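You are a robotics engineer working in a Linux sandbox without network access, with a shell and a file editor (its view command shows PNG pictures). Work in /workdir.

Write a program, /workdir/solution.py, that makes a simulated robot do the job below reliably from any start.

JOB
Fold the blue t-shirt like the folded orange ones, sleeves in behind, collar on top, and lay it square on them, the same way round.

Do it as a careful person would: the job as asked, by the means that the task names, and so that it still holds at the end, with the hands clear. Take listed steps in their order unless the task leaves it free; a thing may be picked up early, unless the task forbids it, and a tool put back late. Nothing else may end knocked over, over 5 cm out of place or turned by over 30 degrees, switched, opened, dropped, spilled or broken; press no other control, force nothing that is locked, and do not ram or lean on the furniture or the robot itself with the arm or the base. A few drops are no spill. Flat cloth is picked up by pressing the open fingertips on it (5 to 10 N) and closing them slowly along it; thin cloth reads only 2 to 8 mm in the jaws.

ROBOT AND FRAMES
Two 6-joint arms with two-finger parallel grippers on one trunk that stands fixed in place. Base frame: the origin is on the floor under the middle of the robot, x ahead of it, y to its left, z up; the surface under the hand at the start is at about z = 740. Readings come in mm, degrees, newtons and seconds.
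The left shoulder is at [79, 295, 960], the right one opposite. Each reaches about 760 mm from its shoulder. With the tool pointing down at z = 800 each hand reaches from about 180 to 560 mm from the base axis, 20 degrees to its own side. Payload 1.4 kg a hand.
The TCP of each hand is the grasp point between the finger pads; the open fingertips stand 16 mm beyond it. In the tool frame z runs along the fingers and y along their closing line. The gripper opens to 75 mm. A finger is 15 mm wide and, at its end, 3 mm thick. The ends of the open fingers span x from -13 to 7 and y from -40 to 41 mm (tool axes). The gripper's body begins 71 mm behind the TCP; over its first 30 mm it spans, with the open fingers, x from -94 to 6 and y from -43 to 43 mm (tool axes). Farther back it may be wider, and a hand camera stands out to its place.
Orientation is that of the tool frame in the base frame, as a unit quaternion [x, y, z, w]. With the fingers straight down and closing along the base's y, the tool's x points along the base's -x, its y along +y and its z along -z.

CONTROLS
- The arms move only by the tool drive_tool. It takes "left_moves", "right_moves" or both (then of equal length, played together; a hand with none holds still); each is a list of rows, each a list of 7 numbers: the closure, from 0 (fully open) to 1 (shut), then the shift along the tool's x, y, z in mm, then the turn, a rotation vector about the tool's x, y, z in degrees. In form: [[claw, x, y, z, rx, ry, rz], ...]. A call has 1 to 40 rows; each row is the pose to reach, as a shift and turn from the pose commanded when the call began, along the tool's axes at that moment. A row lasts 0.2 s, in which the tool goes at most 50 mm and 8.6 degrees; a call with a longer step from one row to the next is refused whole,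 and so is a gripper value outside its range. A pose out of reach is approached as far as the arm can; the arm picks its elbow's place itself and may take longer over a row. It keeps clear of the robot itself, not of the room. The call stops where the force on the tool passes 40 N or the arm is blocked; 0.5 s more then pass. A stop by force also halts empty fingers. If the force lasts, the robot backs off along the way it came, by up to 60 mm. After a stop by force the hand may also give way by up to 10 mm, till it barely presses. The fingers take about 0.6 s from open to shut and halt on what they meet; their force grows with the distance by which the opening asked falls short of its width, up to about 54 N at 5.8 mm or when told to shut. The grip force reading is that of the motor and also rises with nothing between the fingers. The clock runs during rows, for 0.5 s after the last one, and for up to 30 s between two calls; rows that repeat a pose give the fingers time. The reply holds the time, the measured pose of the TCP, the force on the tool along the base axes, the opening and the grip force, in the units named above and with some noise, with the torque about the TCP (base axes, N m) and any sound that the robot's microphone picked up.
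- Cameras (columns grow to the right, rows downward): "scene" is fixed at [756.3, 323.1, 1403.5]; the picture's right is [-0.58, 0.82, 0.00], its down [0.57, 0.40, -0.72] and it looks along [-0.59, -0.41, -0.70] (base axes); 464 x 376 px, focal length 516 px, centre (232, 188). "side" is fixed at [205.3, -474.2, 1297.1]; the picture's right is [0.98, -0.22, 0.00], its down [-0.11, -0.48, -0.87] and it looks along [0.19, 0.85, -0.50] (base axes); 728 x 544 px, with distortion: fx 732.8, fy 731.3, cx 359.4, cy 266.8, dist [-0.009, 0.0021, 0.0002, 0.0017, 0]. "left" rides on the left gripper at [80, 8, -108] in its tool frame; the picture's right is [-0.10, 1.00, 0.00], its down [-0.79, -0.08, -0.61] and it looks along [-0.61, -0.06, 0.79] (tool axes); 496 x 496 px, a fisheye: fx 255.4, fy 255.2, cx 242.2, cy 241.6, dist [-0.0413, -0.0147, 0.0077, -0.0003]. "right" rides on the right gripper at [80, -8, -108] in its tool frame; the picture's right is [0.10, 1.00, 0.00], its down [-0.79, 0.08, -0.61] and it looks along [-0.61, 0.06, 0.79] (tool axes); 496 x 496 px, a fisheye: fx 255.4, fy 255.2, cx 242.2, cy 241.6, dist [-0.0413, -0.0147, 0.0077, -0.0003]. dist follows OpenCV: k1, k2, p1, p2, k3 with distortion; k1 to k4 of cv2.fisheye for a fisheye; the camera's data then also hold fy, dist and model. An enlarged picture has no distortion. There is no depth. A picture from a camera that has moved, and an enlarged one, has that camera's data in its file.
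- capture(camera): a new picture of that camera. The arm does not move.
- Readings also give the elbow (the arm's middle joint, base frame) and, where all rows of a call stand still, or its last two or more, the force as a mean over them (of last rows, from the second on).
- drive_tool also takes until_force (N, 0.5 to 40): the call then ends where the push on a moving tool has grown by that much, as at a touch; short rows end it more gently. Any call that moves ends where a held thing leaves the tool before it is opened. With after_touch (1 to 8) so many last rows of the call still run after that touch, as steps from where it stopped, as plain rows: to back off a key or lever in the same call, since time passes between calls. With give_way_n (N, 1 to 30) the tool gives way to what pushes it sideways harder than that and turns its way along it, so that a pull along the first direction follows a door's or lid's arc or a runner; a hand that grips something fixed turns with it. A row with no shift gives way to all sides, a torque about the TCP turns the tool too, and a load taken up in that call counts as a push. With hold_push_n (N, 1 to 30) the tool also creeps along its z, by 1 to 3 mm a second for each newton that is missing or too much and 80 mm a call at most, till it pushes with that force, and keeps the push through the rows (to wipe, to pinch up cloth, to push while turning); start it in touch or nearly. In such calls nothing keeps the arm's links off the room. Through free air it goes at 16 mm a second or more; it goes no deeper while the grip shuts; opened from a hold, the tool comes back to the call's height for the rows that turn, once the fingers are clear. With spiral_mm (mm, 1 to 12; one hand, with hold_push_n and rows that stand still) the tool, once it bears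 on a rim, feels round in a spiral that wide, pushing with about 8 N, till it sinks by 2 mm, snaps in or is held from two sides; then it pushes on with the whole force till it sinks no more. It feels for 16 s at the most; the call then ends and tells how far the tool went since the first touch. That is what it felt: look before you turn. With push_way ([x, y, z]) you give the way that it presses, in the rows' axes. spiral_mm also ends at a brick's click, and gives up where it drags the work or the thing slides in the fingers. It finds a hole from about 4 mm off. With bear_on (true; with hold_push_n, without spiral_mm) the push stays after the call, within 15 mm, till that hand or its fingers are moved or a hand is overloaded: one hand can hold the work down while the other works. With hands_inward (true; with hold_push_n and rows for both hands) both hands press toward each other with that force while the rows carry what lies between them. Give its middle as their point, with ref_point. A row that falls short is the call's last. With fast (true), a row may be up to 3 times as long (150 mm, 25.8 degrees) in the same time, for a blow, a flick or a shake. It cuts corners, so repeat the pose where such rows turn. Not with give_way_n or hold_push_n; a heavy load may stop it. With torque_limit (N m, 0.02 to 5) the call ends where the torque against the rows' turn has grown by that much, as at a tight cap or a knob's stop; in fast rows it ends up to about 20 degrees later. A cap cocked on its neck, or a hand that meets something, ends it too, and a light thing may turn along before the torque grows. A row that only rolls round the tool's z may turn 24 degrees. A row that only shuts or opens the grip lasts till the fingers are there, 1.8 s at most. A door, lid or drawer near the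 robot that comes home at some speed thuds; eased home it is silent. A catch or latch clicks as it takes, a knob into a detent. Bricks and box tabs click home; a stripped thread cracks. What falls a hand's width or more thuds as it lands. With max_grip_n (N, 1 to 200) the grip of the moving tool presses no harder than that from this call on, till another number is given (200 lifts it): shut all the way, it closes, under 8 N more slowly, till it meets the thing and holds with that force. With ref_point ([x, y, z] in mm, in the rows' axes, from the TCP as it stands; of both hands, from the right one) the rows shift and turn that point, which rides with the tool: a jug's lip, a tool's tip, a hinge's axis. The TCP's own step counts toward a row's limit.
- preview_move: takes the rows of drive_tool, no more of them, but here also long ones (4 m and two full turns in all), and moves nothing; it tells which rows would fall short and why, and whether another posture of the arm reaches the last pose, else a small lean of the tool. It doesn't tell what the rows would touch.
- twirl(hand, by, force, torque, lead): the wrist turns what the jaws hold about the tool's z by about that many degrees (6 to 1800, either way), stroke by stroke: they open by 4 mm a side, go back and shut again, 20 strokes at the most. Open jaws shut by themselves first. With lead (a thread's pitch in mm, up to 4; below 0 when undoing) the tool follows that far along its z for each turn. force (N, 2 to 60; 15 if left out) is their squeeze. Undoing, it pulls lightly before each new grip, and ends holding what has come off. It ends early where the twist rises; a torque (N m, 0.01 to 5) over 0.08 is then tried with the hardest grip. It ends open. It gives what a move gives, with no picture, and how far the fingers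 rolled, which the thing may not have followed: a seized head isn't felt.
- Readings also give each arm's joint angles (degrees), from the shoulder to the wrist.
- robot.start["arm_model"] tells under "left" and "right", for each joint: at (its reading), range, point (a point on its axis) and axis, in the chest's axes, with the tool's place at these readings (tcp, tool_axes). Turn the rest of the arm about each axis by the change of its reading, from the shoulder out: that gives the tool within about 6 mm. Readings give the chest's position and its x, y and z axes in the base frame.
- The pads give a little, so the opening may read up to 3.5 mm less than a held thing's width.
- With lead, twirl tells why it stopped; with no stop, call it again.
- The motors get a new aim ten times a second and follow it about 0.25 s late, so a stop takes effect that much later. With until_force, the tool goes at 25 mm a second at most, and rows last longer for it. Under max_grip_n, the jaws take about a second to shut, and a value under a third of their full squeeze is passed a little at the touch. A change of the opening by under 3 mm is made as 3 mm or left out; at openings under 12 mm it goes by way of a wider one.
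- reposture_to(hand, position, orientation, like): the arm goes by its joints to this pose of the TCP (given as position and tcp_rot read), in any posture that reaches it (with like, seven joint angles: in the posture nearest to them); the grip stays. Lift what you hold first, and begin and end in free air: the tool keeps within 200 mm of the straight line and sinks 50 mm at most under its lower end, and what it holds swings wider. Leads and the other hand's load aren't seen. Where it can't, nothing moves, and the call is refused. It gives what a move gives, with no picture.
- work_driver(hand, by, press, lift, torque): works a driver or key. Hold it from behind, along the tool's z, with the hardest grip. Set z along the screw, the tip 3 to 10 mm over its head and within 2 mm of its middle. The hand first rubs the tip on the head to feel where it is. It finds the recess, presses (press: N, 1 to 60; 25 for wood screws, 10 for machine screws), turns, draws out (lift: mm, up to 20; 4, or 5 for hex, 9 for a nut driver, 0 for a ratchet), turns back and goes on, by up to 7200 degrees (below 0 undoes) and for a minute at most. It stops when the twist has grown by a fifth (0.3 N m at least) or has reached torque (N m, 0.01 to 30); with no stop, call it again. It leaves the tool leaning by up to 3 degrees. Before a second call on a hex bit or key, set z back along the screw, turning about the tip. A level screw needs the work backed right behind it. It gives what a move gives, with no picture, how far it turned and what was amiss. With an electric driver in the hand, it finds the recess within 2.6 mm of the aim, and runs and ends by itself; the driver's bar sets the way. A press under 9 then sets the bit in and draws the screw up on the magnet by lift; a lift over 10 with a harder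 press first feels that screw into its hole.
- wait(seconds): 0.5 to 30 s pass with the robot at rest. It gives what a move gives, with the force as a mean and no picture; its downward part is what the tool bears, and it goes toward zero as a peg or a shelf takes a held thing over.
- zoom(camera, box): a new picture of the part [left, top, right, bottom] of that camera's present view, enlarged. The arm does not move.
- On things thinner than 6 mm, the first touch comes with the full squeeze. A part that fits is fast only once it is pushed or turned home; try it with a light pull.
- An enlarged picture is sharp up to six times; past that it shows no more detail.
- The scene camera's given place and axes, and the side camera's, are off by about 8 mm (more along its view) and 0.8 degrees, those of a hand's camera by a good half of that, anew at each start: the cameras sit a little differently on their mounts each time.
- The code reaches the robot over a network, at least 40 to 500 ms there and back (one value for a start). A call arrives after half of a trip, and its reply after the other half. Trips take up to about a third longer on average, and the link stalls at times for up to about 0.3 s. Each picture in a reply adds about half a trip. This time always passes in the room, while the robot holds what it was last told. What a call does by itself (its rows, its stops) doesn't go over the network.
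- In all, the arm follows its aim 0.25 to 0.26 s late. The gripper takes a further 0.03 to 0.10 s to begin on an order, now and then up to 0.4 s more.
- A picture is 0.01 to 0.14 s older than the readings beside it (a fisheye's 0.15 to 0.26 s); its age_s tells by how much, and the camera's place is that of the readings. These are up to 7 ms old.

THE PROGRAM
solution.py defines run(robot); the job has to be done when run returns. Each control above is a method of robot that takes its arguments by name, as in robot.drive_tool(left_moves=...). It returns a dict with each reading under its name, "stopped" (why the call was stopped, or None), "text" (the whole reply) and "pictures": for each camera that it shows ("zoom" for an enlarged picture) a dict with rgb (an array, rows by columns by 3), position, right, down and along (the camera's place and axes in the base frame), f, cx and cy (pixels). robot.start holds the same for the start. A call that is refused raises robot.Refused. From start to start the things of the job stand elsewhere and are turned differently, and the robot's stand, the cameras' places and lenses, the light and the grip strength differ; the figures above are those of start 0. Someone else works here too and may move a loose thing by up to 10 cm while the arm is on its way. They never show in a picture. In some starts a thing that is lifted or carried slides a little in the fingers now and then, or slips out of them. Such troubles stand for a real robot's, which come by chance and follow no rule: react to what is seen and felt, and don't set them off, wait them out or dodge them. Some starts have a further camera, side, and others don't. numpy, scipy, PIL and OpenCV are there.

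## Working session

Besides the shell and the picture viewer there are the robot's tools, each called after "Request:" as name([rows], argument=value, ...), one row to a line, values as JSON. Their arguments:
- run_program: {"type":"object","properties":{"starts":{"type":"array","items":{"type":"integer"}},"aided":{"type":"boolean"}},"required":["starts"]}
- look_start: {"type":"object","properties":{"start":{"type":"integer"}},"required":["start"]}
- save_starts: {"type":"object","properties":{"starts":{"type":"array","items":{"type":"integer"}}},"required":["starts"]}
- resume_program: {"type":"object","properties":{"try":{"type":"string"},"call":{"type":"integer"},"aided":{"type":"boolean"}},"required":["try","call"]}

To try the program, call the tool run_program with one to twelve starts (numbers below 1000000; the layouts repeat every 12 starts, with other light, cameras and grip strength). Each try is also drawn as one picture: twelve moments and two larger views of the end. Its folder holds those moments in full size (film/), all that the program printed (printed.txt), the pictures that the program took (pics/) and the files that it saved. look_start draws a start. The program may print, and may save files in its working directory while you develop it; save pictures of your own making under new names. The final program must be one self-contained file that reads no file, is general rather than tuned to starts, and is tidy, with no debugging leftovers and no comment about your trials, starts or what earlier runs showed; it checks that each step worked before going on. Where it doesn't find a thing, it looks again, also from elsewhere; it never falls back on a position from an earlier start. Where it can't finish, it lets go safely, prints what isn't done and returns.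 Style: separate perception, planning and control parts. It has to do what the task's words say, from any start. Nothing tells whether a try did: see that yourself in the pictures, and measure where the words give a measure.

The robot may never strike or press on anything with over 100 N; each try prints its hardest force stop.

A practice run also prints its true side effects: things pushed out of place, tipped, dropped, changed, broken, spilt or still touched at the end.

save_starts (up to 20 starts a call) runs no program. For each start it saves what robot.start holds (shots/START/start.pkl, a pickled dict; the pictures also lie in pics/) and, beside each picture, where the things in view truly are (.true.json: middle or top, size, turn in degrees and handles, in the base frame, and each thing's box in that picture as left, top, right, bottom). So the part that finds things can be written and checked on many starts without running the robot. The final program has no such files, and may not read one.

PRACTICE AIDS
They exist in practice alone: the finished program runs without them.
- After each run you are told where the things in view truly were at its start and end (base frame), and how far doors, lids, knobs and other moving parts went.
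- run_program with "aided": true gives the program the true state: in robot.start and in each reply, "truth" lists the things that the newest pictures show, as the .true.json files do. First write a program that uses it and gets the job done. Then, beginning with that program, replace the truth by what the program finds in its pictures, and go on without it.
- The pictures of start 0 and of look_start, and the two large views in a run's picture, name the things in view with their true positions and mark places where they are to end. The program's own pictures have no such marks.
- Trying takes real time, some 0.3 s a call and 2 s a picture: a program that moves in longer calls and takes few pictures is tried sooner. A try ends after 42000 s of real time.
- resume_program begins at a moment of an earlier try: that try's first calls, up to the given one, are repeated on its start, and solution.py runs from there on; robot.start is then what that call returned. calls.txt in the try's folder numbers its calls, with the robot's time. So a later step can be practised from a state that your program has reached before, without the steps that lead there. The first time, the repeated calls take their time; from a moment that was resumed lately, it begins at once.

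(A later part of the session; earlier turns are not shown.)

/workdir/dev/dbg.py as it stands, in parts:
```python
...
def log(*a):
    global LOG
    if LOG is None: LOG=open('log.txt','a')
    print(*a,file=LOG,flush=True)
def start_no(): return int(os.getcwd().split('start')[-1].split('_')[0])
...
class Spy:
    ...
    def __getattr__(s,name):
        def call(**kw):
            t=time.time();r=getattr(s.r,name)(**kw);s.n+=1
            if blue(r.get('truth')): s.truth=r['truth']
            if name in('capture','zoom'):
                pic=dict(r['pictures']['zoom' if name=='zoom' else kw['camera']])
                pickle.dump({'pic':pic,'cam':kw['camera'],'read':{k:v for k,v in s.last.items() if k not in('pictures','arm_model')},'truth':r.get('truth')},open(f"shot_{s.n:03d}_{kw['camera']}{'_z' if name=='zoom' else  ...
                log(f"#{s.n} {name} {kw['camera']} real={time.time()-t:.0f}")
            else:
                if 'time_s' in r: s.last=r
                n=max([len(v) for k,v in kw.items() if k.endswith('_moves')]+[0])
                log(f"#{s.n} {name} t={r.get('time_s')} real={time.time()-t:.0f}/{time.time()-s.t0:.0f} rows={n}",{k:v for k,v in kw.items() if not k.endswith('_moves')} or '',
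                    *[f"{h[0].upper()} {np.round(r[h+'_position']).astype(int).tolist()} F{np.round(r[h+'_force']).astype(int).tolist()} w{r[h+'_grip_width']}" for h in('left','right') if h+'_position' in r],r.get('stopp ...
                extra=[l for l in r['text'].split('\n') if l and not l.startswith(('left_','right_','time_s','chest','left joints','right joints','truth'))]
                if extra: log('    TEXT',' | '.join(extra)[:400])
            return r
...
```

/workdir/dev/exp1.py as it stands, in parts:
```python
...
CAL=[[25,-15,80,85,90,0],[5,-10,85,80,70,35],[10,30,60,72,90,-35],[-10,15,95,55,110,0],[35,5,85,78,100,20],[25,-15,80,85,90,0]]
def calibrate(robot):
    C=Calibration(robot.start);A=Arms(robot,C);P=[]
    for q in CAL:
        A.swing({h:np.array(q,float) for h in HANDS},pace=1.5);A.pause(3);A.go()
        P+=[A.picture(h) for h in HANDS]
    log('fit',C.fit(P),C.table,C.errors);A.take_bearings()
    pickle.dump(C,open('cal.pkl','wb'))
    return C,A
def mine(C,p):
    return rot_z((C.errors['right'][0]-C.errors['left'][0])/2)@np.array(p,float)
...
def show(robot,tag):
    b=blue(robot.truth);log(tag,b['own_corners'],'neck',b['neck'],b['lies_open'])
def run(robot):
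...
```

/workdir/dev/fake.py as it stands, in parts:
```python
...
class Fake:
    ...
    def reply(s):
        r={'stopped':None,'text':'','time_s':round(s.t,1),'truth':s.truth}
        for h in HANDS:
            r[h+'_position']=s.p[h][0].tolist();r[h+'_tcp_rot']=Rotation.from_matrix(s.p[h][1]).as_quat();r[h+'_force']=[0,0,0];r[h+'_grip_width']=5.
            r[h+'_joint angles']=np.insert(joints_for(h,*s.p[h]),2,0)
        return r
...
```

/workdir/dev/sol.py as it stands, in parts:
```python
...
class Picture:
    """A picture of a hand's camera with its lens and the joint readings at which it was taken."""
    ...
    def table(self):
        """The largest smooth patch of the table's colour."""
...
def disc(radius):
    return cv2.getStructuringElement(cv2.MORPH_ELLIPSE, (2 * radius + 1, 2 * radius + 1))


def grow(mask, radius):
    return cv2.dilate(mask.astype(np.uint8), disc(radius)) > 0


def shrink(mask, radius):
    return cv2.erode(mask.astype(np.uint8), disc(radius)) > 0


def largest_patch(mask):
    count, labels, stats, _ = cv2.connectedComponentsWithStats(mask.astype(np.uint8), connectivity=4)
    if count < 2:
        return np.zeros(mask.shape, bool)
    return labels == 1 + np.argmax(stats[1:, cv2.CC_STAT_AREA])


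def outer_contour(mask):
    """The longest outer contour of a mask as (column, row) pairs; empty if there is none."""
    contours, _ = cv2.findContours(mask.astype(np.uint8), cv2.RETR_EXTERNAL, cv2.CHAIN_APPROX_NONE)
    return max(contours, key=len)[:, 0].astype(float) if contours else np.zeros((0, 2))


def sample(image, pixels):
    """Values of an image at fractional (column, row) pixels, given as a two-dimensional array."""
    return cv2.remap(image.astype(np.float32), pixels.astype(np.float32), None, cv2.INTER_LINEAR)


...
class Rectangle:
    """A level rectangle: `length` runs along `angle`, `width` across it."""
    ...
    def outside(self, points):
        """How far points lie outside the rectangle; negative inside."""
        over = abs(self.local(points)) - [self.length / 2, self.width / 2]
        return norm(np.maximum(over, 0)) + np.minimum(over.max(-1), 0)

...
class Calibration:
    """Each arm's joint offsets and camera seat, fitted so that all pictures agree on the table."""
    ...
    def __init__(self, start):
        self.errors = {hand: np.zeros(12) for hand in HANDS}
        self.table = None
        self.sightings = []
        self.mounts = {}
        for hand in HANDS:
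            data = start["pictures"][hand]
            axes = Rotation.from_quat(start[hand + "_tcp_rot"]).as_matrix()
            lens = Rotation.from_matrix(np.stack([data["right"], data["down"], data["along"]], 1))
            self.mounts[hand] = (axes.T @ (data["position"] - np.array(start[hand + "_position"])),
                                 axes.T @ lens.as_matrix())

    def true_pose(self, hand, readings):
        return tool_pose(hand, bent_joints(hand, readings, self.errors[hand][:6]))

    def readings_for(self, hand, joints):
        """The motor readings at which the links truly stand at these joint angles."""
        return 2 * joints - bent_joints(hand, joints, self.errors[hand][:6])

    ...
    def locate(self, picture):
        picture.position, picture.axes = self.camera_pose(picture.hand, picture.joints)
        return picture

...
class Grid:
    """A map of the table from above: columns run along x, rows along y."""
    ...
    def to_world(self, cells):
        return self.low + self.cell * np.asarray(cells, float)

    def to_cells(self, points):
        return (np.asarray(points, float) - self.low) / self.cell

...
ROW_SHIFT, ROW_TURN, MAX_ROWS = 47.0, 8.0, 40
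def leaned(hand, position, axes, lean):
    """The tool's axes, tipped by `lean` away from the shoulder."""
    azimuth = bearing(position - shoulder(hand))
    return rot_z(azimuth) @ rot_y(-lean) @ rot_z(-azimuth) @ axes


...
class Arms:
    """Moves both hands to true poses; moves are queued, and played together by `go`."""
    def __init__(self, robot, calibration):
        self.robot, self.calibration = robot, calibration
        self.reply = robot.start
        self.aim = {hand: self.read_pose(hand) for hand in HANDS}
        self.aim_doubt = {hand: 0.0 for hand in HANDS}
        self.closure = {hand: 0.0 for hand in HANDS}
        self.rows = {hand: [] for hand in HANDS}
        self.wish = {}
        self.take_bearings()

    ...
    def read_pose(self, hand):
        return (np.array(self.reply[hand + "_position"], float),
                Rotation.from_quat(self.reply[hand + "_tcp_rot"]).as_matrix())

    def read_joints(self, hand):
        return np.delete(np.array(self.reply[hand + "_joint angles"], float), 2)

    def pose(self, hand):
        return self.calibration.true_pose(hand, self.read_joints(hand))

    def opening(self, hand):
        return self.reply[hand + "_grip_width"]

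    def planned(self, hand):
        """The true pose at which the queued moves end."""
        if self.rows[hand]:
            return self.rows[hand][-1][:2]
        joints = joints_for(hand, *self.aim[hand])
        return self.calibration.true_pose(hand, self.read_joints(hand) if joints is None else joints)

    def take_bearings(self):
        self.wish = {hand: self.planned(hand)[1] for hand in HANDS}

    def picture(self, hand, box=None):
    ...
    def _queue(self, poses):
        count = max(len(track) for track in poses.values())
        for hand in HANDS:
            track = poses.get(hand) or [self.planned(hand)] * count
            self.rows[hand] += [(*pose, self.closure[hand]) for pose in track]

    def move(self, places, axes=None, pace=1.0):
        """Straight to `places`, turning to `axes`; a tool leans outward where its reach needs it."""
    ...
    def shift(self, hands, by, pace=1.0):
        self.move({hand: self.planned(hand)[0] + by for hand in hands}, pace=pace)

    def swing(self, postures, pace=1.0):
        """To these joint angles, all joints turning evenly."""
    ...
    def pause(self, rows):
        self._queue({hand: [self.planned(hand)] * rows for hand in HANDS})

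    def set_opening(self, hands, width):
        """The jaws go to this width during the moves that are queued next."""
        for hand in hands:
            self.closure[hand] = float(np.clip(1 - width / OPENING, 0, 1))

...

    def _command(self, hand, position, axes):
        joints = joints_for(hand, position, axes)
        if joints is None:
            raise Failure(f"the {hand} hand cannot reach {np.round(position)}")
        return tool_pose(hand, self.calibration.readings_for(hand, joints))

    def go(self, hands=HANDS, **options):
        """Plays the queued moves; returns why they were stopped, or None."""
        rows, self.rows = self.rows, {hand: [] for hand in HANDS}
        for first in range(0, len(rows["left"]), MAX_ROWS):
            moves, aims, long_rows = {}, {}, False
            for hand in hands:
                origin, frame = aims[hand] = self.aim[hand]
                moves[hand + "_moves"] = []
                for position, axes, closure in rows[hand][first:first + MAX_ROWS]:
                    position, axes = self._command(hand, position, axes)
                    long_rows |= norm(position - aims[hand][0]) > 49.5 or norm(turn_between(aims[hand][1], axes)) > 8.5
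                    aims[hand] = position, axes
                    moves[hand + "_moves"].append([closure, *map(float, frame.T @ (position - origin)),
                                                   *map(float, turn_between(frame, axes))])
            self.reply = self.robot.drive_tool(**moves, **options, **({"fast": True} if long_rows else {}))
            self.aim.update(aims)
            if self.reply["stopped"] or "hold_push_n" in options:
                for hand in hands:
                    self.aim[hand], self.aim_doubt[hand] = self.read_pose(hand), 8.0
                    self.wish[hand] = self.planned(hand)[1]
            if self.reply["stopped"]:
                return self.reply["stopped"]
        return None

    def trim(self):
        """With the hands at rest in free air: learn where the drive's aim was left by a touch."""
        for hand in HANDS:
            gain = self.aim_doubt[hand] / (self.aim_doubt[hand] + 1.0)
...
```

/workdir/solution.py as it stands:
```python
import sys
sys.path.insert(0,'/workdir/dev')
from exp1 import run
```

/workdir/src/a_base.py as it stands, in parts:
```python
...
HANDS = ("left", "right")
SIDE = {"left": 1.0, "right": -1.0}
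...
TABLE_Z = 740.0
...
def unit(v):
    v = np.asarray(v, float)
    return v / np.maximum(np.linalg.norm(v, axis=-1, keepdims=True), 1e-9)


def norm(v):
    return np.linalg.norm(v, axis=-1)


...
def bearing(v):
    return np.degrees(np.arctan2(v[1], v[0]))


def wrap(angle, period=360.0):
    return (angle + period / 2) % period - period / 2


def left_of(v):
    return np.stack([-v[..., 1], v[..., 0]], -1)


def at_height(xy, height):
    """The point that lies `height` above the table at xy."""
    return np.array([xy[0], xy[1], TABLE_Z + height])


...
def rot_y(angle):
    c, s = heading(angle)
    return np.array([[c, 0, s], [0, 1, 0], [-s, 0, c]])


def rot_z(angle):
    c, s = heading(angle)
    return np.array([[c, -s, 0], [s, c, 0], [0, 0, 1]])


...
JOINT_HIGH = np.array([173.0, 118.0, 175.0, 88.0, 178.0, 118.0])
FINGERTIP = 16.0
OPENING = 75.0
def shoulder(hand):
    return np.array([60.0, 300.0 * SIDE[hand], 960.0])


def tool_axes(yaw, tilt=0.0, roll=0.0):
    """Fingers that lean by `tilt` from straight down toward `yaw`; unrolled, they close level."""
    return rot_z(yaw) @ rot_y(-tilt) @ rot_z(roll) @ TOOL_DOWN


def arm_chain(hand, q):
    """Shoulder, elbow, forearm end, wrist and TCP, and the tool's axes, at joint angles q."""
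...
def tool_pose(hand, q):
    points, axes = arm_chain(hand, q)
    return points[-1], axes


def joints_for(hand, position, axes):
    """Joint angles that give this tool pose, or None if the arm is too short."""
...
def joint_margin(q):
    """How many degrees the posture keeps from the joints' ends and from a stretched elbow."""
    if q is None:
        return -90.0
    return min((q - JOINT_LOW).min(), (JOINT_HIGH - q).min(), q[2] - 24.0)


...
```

View /tmp/m.png

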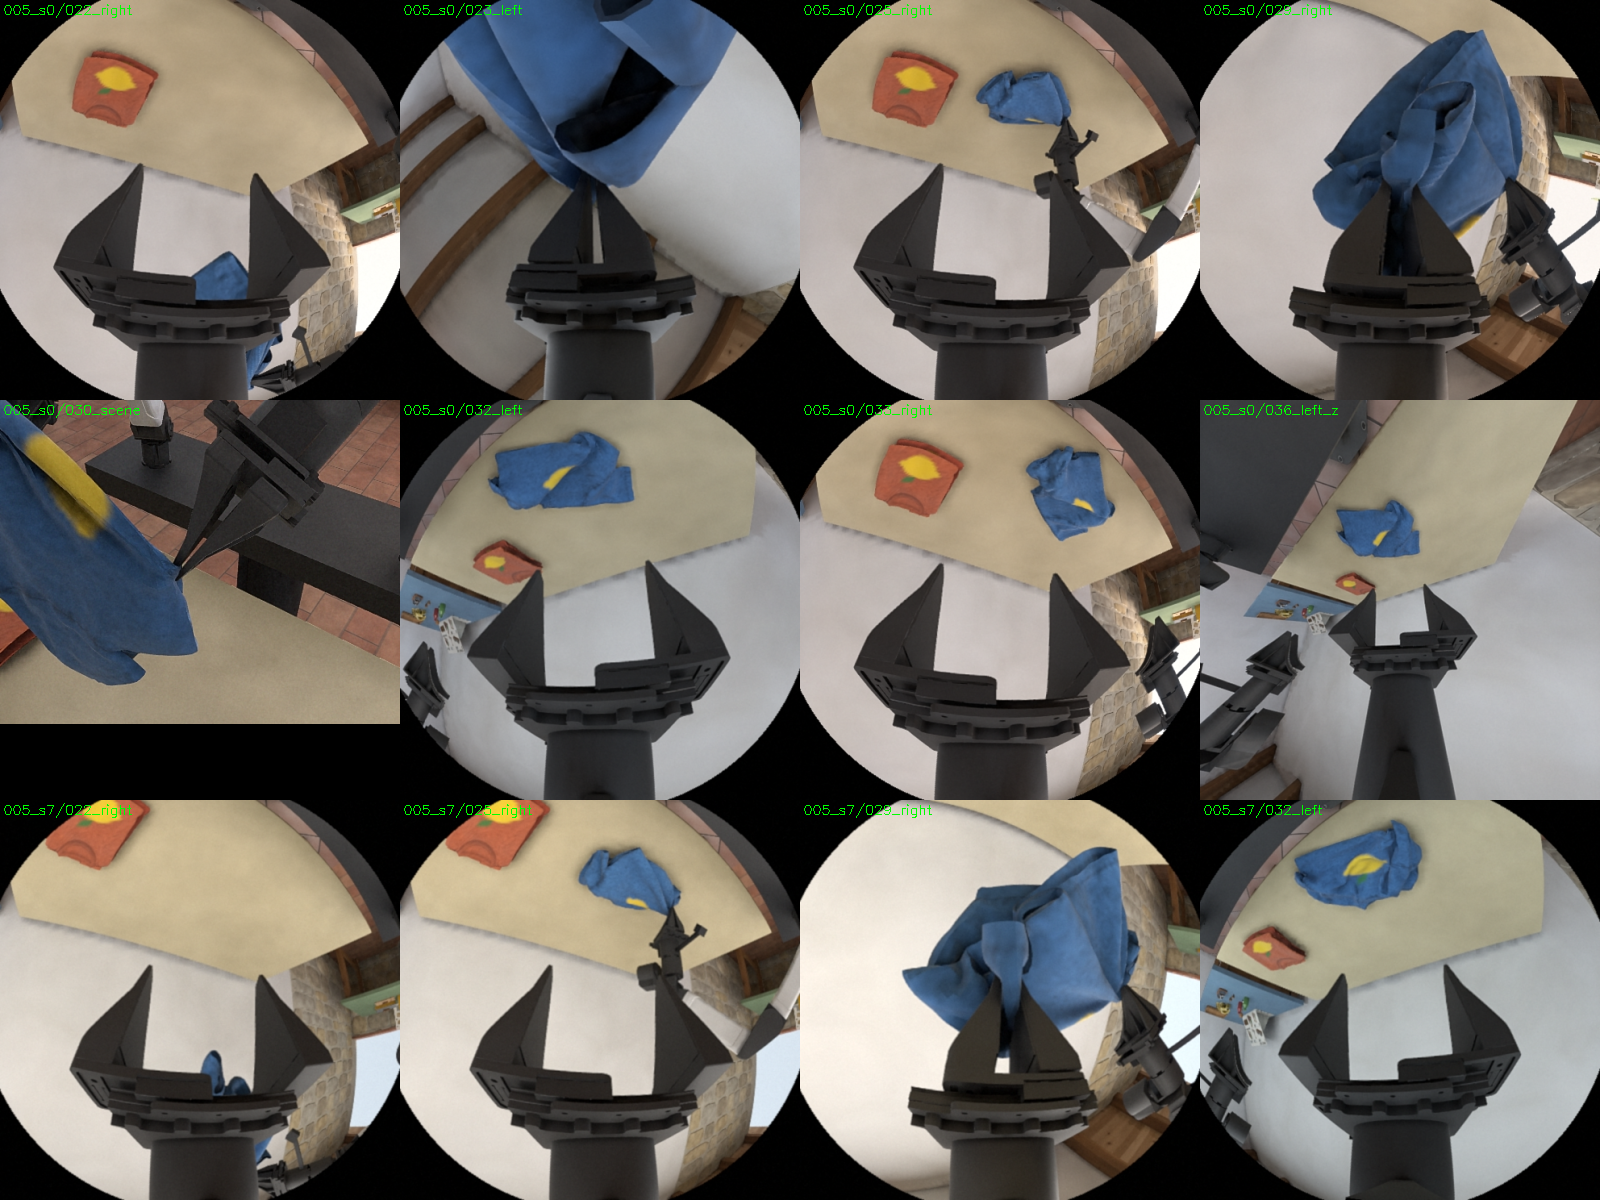

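```bash
cd /workdir
python3 - <<'E'
s=open('/workdir/src/a_base.py').read()
s+='''

def yielding(hand, q, force):
    """By how much the soft joints must be overdriven to push with `force` (N) at the fingertips."""
    points, axes = arm_chain(hand, q)
    tip = points[-1] + FINGERTIP * axes[:, 2]
    pitch_axis = rot_z(-SIDE[hand] * q[0])[:, 1]
    swing_axis = SIDE[hand] * np.cross(pitch_axis, unit(points[2] - points[3]))
    pivots = [shoulder(hand), points[0], points[1], points[2], points[3], points[3]]
    joint_axes = [[0, 0, -SIDE[hand]], pitch_axis, pitch_axis, pitch_axis, swing_axis, -SIDE[hand] * axes[:, 2]]
    torque = (np.cross(tip - pivots, force) * joint_axes).sum(1) / 1000.0
    return np.degrees(torque / JOINT_STIFFNESS)
'''
s=s.replace("FINGERTIP = 16.0","JOINT_STIFFNESS = np.array([80.0, 80.0, 80.0, 10.0, 10.0, 10.0])  # N m per radian\nFINGERTIP = 16.0")
open('/workdir/src/a_base.py','w').write(s)
s=open('/workdir/src/e_control.py').read()
s=s.replace('''    return rot_z(azimuth) @ rot_y(-lean) @ rot_z(-azimuth) @ axes
''','''    axes = rot_z(azimuth) @ rot_y(-lean) @ rot_z(-azimuth) @ axes
    for _ in range(3):
        joints = joints_for(hand, position, axes)
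        if joints is None or abs(joints[5]) <= 111.0:
            break
        axes = axes @ rot_z(SIDE[hand] * (joints[5] - np.clip(joints[5], -110.0, 110.0)))
    return axes
''')
s=s.replace("""        self.rows = {hand: [] for hand in HANDS}
        self.wish = {}""","""        self.push = {hand: 0.0 for hand in HANDS}
        self.rows = {hand: [] for hand in HANDS}
        self.wish = {}""")
s=s.replace("[(*pose, self.closure[hand]) for pose in track]","[(*pose, self.closure[hand], self.push[hand]) for pose in track]")
s=s.replace("def _command(self, hand, position, axes):","def _command(self, hand, position, axes, push):")
s=s.replace("        return tool_pose(hand, self.calibration.readings_for(hand, joints))","        return tool_pose(hand, self.calibration.readings_for(hand, joints) + yielding(hand, joints, [0, 0, -push]))")
s=s.replace("for position, axes, closure in rows","for position, axes, closure, push in rows").replace("self._command(hand, position, axes)","self._command(hand, position, axes, push)")
s=s.replace("""        joints = joints_for(hand, *self.aim[hand])
        return self.calibration.true_pose(hand, self.read_joints(hand) if joints is None else joints)

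    def take_bearings(self):
        self.wish = {hand: self.planned(hand)[1] for hand in HANDS}
""","""        return self.goal[hand]

    def take_bearings(self):
        \"\"\"Go on from where the hands truly are.\"\"\"
        self.goal = {hand: self.pose(hand) for hand in HANDS}
        self.wish = {hand: self.goal[hand][1] for hand in HANDS}
""")
s=s.replace("        self.wish = {}\n","        self.goal, self.wish = {}, {}\n")
s=s.replace("        self.aim_doubt = {hand: 0.0 for hand in HANDS}\n","")
i=s.index('            if self.reply["stopped"] or')
s=s[:i]+'''            if self.reply["stopped"]:
                self.aim = {hand: self.read_pose(hand) for hand in HANDS}
                self.take_bearings()
                return self.reply["stopped"]
            self.goal = {hand: rows[hand][first:first + MAX_ROWS][-1][:2] for hand in HANDS}
        return None
'''
s=s.replace("def go(self, hands=HANDS, **options):","def go(self, **options):").replace("            for hand in hands:\n                origin","            for hand in HANDS:\n                origin")
open('/workdir/src/e_control.py','w').write(s)
E
cat > src/c_survey.py <<'E'


# ======================================================================================
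# Perception: the shirt and the pile, seen from above
# ======================================================================================

CELL = 2.5
CLOTH_Z = TABLE_Z + 5.0


def resample(loop, step):
    """Points at even steps along a closed outline."""
    loop = np.vstack([loop, loop[:1]])
    length = np.r_[0.0, np.cumsum(norm(np.diff(loop, axis=0)))]
    places = np.linspace(0, length[-1], max(int(length[-1] / step), 8), endpoint=False)
    return np.stack([np.interp(places, length, loop[:, k]) for k in range(2)], 1)


def polygon_area(loop):
    return 0.5 * (left_of(loop) * np.roll(loop, -1, 0)).sum()


@dataclass
class Corner:
    """A place where the cloth's outline juts out."""
    tip: np.ndarray
    inward: np.ndarray
    sharpness: float


class Survey:
    """What several pictures together show of the blue shirt lying on the table."""

    def __init__(self, pictures, table):
        self.pictures = pictures
        corners = table.corners()
        self.grid = grid = Grid(np.maximum(corners.min(0) - 60, [-100, -1000]),
                                np.minimum(corners.max(0) + 60, [1100, 1000]), CELL)
        blue, bare, yellow = np.zeros((3, *grid.shape))
        for picture in pictures:
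            pixels = grid.pixels(picture, CLOTH_Z)
            cloth = picture.blue()
            printed = grow(picture.yellow(), 1) & grow(cloth, 12)
            cloth = cv2.morphologyEx((cloth | printed).astype(np.uint8), cv2.MORPH_CLOSE, disc(1)) > 0
            hidden = grow(shrink(picture.robot() & ~cloth, 2), 4)
            blue += sample(cloth, pixels) > 0.5
            bare += sample(~cloth & ~hidden, pixels) > 0.5
            yellow += sample(printed, pixels) > 0.5
        mask = (blue > 0) & (bare == 0) & (table.outside(grid.points) < 50)
        self.mask = ndimage.binary_fill_holes(largest_patch(grow(shrink(mask, 1), 1)))
        self.print = self.mask & (yellow > 0)
        self.unseen = blue + bare == 0
        self.area = self.mask.sum() * CELL ** 2
        self.found = self.area > 8000
        if self.found:
            outline = grid.to_world(outer_contour(self.mask))
            outline = resample(ndimage.gaussian_filter1d(outline, 1.0, axis=0, mode="wrap"), 4.0)
            self.outline = outline if polygon_area(outline) > 0 else outline[::-1]
            self.centre = grid.points[self.mask].mean(0)

    def corners(self, span=10):
        ahead = unit(np.roll(self.outline, -span, 0) - self.outline)
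        behind = unit(self.outline - np.roll(self.outline, span, 0))
        turn = np.degrees(np.arctan2((left_of(behind) * ahead).sum(1), (behind * ahead).sum(1)))
        peaks = (turn > 30) & (turn == ndimage.maximum_filter1d(turn, 2 * span - 3, mode="wrap"))
        return [Corner(self.outline[i], unit(ahead[i] - behind[i]), turn[i]) for i in np.nonzero(peaks)[0]]
E
cat > src/d_plan.py <<'E'


# ======================================================================================
# Planning: where the arms can be
# ======================================================================================

SHELF_FRONT, SHELF_SIDE, SHELF_BOTTOM, SHELF_TOP = 140.0, 440.0, 850.0, 920.0
HAND_BALLS = np.array([[0, 0, 0, 25], [-5, 0, -45, 45], [-44, 0, -85, 62], [-44, 0, -135, 42],
                       [30, 0, -108, 15], [85, 0, -110, 22]], float)


def arm_balls(hand, q):
    """Centres and radii of balls that wrap the arm."""
    points, axes = arm_chain(hand, q)
    motor = points[3] + 50 * np.cross(rot_z(-SIDE[hand] * q[0])[:, 1], unit(points[2] - points[3]))
    links = np.vstack([np.linspace(points[1], points[2], 5), points[3], motor])
    return (np.vstack([links, points[4] + HAND_BALLS[:, :3] @ axes.T]),
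            np.r_[np.full(len(links), 45.0), HAND_BALLS[:, 3]])


def shelf_gap(hand, q):
    centres, radii = arm_balls(hand, q)
    over = np.stack([centres[:, 0] - SHELF_FRONT, abs(centres[:, 1]) - SHELF_SIDE,
                     np.maximum(centres[:, 2] - SHELF_TOP, SHELF_BOTTOM - centres[:, 2])], 1)
    return (norm(np.maximum(over, 0)) - radii).min()


def arms_gap(postures):
    (left, left_radii), (right, right_radii) = (arm_balls(hand, postures[hand]) for hand in HANDS)
    return (norm(left[:, None] - right) - left_radii[:, None] - right_radii).min()


@dataclass
class Pinch:
    """How a hand stands to pinch the cloth at `place`."""
    hand: str
    place: np.ndarray
    yaw: float
    tilt: float
    joints: np.ndarray

    @property
    def axes(self):
        return tool_axes(self.yaw, self.tilt)

    def tcp(self, height):
        return at_height(self.place, height) - FINGERTIP * self.axes[:, 2]


def pinches_at(hand, place, closing):
    """The ways for this hand to stand at `place` with its jaws closing along the angle `closing`."""
    found = []
    for yaw in (closing - 90, closing + 90):
        for tilt in range(0, 46, 5):
            pinch = Pinch(hand, place, wrap(yaw), tilt, None)
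            pinch.joints = joints_for(hand, pinch.tcp(0), pinch.axes)
            if joint_margin(pinch.joints) >= 6 and shelf_gap(hand, pinch.joints) > 5:
                found.append(pinch)
                break
    return found
E
python3 dev/build.py
cat >> dev/dbg.py <<'E'
def draw(S,name,marks=(),polys=(),half=380):
    """top view mosaic: robot at the bottom, its left on the left"""
    import cv2,sol
    c=S.centre if S.found else np.array([450,50.]);g=sol.Grid(c-half,c+half,1.5);best=np.full(g.shape,-1e9);im=np.zeros((*g.shape,3),np.float32)
    for p in S.pictures:
        px=g.pixels(p,sol.CLOTH_Z);ok=sol.sample(~sol.grow(sol.shrink(p.robot(),2),4),px)>.9
        w=np.where(ok,-sol.norm(g.points-p.position[:2])*(1 if p.fisheye is not None else .5),-1e8);u=w>best;im[u]=sol.sample(p.rgb,px)[u];best[u]=w[u]
    im=np.clip(im*1.25,0,255).astype(np.uint8)[...,::-1].copy()
    T=lambda P:(g.shape[0]-1-g.to_cells(P)[...,::-1]).astype(np.int32)
    im=im.transpose(1,0,2)[::-1,::-1].copy()
    if S.found: cv2.polylines(im,[T(S.outline)],True,(255,255,255),1)
    for P in polys: cv2.polylines(im,[T(np.asarray(P))],True,(0,0,255),1)
    for p,t,col in marks:
        q=tuple(map(int,T(np.asarray(p)[:2])));cv2.circle(im,q,4,col,-1);cv2.putText(im,t,(q[0]+5,q[1]-3),0,.5,col,1)
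    if name: cv2.imwrite(name,im)
    return im
E
sed -i "s/                if 'time_s' in r: s.last=r/                if 'time_s' in r: s.last=r\n                pickle.dump((s.n,name,kw,{k:v for k,v in r.items() if k!='pictures'}),open('calls.pkl','ab'))/" dev/dbg.py
cat > dev/exp2.py <<'E'
from dbg import *
from sol import *
from exp1 import calibrate,mine,CAL
NAMES=['H0','H1','S0','S1']
def look(A,C,robot,c,tag):
    Q={h:np.array([-SIDE[h]*bearing(np.r_[c,0]-shoulder(h))*.8,-12,76,85,90,0]) for h in HANDS}
    for h in HANDS: Q[h][0]=min(Q[h][0],32)
    A.swing(Q,pace=2);A.pause(2);A.go()
    S=Survey([A.picture(h) for h in HANDS],C.table);b=blue(robot.truth)
    own=[mine(C,p)[:2] for p in b['own_corners']]
    draw(S,f'top_{tag}.png',[(p,n,(0,255,255)) for p,n in zip(own,NAMES)]+[(mine(C,b['neck']),'N',(0,255,255))]+[(k.tip,'',(0,0,255)) for k in S.corners()])
    log('LOOK',tag,'area',int(S.area),'open',b['lies_open'],b['own_corners'],b['neck'])
    return S,own
def options(h,k,depth=32):
    out=[]
    for dev in(0,-20,20,-40,40,-65,65,90):
        for p in pinches_at(h,k.tip+depth*k.inward,bearing(k.inward)+90+dev): out.append((abs(dev)/60+p.tilt/60+abs(p.joints[5])/200,p))
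    return sorted(out,key=lambda o:o[0])[:4]
def pair(a,b):
    best=None
    for l,r in((a,b),(b,a)):
        if r.tip[1]-l.tip[1]>60: continue
        for c1,p1 in options('left',l):
            for c2,p2 in options('right',r):
                if arms_gap({'left':p1.joints,'right':p2.joints})>10 and(best is None or c1+c2<best[0]): best=(c1+c2,{'left':p1,'right':p2})
    return best and best[1]
def grab(A,P,force,nclose):
    A.set_opening(P,75)
    A.move({h:p.tcp(90) for h,p in P.items()},{h:p.axes for h,p in P.items()},pace=2);A.pause(1);A.go()
    A.move({h:p.tcp(0) for h,p in P.items()})
    for h in P:A.push[h]=force
    A.pause(2)
    for i,w in enumerate(np.linspace(75,0,nclose+1)[1:]):
        for h in P:A.push[h]=force+.4*(i+1)/nclose*3
        A.set_opening(P,w);A.pause(1)
    for h in P:A.push[h]=force
    A.pause(1);A.go()
    log('GRAB',*[(h,p.place,p.yaw,p.tilt,'tip err',A.pose(h)[0]+FINGERTIP*A.pose(h)[1][:,2]-at_height(p.place,0),A.opening(h)) for h,p in P.items()])
    for h in P:A.push[h]=0
def run(robot):
    robot=Spy(robot);st=start_no();v=[0,1,2,3,6,7,9,10,11,12,13,14].index(st)
    shake=['none','vert','fore','snap'][v%4];force,nclose=[(7,5),(10,3),(7,9)][v//4];log('VAR',shake,force,nclose)
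    C,A=calibrate(robot)
    for xy,yaw in(([400,430],10),([620,400],5)):
        p=pinches_at('left',np.array(xy,float),yaw+90)[0]
        if C.table.outside(p.place)>-60: continue
        A.move({'left':p.tcp(60)},{'left':p.axes},pace=2);A.move({'left':p.tcp(0)});A.pause(2);A.go()
        for f in(4,8,14,0):
            A.push['left']=f;A.pause(4);A.go();log('PRESS',f,A.pose('left')[0]-p.tcp(0))
        A.shift(['left'],[0,0,100])
    c=mine(C,blue(robot.truth)['centre'])[:2]
    for it in range(4):
        S,own=look(A,C,robot,c,it);K=S.corners()
        if it==3: break
        lab={}
        for n,p in zip(NAMES,own):
            k=min(K,key=lambda k:norm(k.tip-p))
            if norm(k.tip-p)<35: lab[n]=k
        C2=[(lab[a],lab[b]) for a,b in(('S0','S1'),('H0','H1')) if a in lab and b in lab and norm(lab[a].tip-lab[b].tip)>200]
        C2+=sorted(itertools.combinations(K,2),key=lambda ab:-norm(ab[0].tip-ab[1].tip))
        for a,b in C2:
            P=pair(a,b)
            if P: break
        log('PAIR',[n for n in lab if lab[n] is a or lab[n] is b],list(lab))
        grab(A,P,force,nclose)
        d=P['left'].place-P['right'].place;S_=norm(d);turn=90-bearing(d);yc=100
        ax={h:tool_axes(np.clip(P[h].yaw+turn,-90,90)) for h in HANDS}
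        at=lambda x,z,s:{h:np.array([x,yc+SIDE[h]*s/2,z]) for h in HANDS}
        A.shift(HANDS,[0,0,100],pace=1.3);A.move(at(500,1280,S_),ax,pace=2)
        for _ in range(6):
            S_+=80;A.move(at(500,1280,S_));A.pause(1);A.go();gap=norm(A.pose('left')[0]-A.pose('right')[0]);log('STRETCH',int(S_),int(gap))
            if S_-gap>30 or S_>680 or min(A.opening(h) for h in HANDS)<1: break
        S_=gap-5
        for _ in range(3):
            if shake=='vert': A.move(at(500,1410,S_-20),pace=3);A.move(at(500,1280,S_-20),pace=3)
            if shake=='fore': A.move(at(630,1280,S_-20),pace=3);A.move(at(500,1280,S_-20),pace=3)
            if shake=='snap': A.move(at(500,1200,max(S_-200,200)),pace=3);A.move(at(500,1300,S_+10),pace=3)
        A.move(at(660,1260,S_+15),pace=1.5);A.go();gap=norm(A.pose('left')[0]-A.pose('right')[0])
        log('HANG',int(gap),A.pose('left')[0],A.pose('right')[0],blue(robot.truth)['own_corners'],blue(robot.truth)['neck'])
        A.move(at(680,1150,S_),pace=1.5);A.move(at(300,790,S_),pace=1.3);A.set_opening(HANDS,75);A.pause(3);A.shift(HANDS,[0,0,120],pace=2)
        c=np.array([480,yc])
E
sed -i 's/exp1/exp2/' solution.py
cd /tmp/f_start0 && rm -f * && python3 - <<'E'
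import sys;sys.path.insert(0,'/workdir/dev')
import fake,exp2,sol,pickle,numpy as np
def ff(s,p): s.table=sol.Rectangle(np.array([540,-58.]),0,710,1300);return 1
sol.Calibration.fit=ff
fp=sol.Arms.picture
def pic(s,h,box=None):
    st=s.robot.start;return s.calibration.locate(sol.Picture(h,st['pictures'][h],np.delete(st[h+'_joint angles'],2)))
sol.Arms.picture=pic
exp2.run(fake.Fake(0))
q=np.array([20,30,70,50,80,30.]);F=np.array([1,2,-3.])
for h in sol.HANDS:
    tip=lambda q:(lambda p,R:p+16*R[:,2])(*sol.tool_pose(h,q))
    J=np.array([(tip(q+np.eye(6)[j]*.01)-tip(q))/np.radians(.01)/1000 for j in range(6)]);print(np.degrees(J@F/sol.JOINT_STIFFNESS)*10,sol.yielding(h,q,F)*10)
E
grep -v capture log.txt | cut -c1-200 | tail -16
```

```text
[-8.  10.2  7.  12.3 30.7 -7.4] [-8.  10.2  7.  12.3 30.7 -7.4]
[ 4.8 10.3  4.8 -6.1 -5.1  1.9] [ 4.8 10.3  4.8 -6.1 -5.1  1.9]
#40 drive_tool t=85.0 real=0/1 rows=10 {'fast': True} L [498, 239, 1285] F[0, 0, 0] w5.0 R [498, -40, 1287] F[0, 0, 0] w5.0 
STRETCH 277 277
#41 drive_tool t=86.2 real=0/2 rows=2  L [498, 279, 1285] F[0, 0, 0] w5.0 R [498, -80, 1286] F[0, 0, 0] w5.0 
STRETCH 357 357
#42 drive_tool t=87.4 real=0/2 rows=2  L [498, 319, 1285] F[0, 0, 0] w5.0 R [498, -120, 1286] F[0, 0, 0] w5.0 
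STRETCH 437 437
#43 drive_tool t=88.6 real=0/2 rows=2  L [498, 359, 1285] F[0, 0, 0] w5.0 R [498, -160, 1285] F[0, 0, 0] w5.0 
STRETCH 517 517
#44 drive_tool t=89.8 real=0/2 rows=2  L [498, 399, 1285] F[0, 0, 0] w5.0 R [498, -200, 1285] F[0, 0, 0] w5.0 
STRETCH 597 597
#45 drive_tool t=91.0 real=0/2 rows=2  L [498, 439, 1285] F[0, 0, 0] w5.0 R [498, -239, 1285] F[0, 0, 0] w5.0 
STRETCH 677 677
#46 drive_tool t=92.4 real=0/2 rows=3 {'fast': True} L [657, 443, 1269] F[0, 0, 0] w5.0 R [657, -244, 1269] F[0, 0, 0] w5.0 
HANG 687 [ 660.   443.9 1260.1] [ 660.  -243.9 1260. ] [[435.0, 53.0, 746.0], [461.0, 101.0, 742.0], [500.0, 44.0, 741.0], [486.0, 223.0, 747.0]] [529.0, 116.0, 742.0]
#47 drive_tool t=98.2 real=0/2 rows=25 {'fast': True} L [290, 215, 1153] F[0, 0, 0] w5.0 R [268, -170, 1153] F[0, 0, 0] w5.0 
LOOK 3 area 31187 open 0.2 [[435.0, 53.0, 746.0], [461.0, 101.0, 742.0], [500.0, 44.0, 741.0], [486.0, 223.0, 747.0]] [529.0, 116.0, 742.0]
```

```bash
cd /workdir; ls; ls src dev runs; cat solution.py; wc -l src/*.py dev/*.py
```

```text
dev
pics
runs
shots
solution.py
src
start0
dev:
__pycache__
build.py
cal0.py
cal1.py
cal2.py
cal3.py
cal4.py
cal_0.pkl
cal_1.pkl
cal_2.pkl
cal_3.pkl
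cal_4.pkl
cal_5.pkl
cal_6.pkl
cal_7.pkl
cal_edges.pkl
chk0.py
dbg.py
exp1.py
exp2.py
fake.py
lib0.py
mont.py
sheet.py
sheet_left.png
sheet_right.png
sheet_scene.png
sheet_side.png
sol.py

runs:
002_start1
003_start0
004_start0
004_start1
004_start10
004_start11
004_start2
004_start3
004_start4
004_start5
004_start6
004_start7
004_start8
004_start9
005_start0
005_start1
005_start10
005_start11
005_start2
005_start3
005_start7
005_start9

src:
a_base.py
b_vision.py
c_survey.py
d_plan.py
e_control.py
import sys
sys.path.insert(0,'/workdir/dev')
from exp2 import run
  163 src/a_base.py
  249 src/b_vision.py
   66 src/c_survey.py
   60 src/d_plan.py
  171 src/e_control.py
    3 dev/build.py
   62 dev/cal0.py
   40 dev/cal1.py
   51 dev/cal2.py
   18 dev/cal3.py
   14 dev/cal4.py
   35 dev/chk0.py
   51 dev/dbg.py
   56 dev/exp1.py
   81 dev/exp2.py
   29 dev/fake.py
   82 dev/lib0.py
   11 dev/mont.py
   19 dev/sheet.py
  709 dev/sol.py
 1970 total
```

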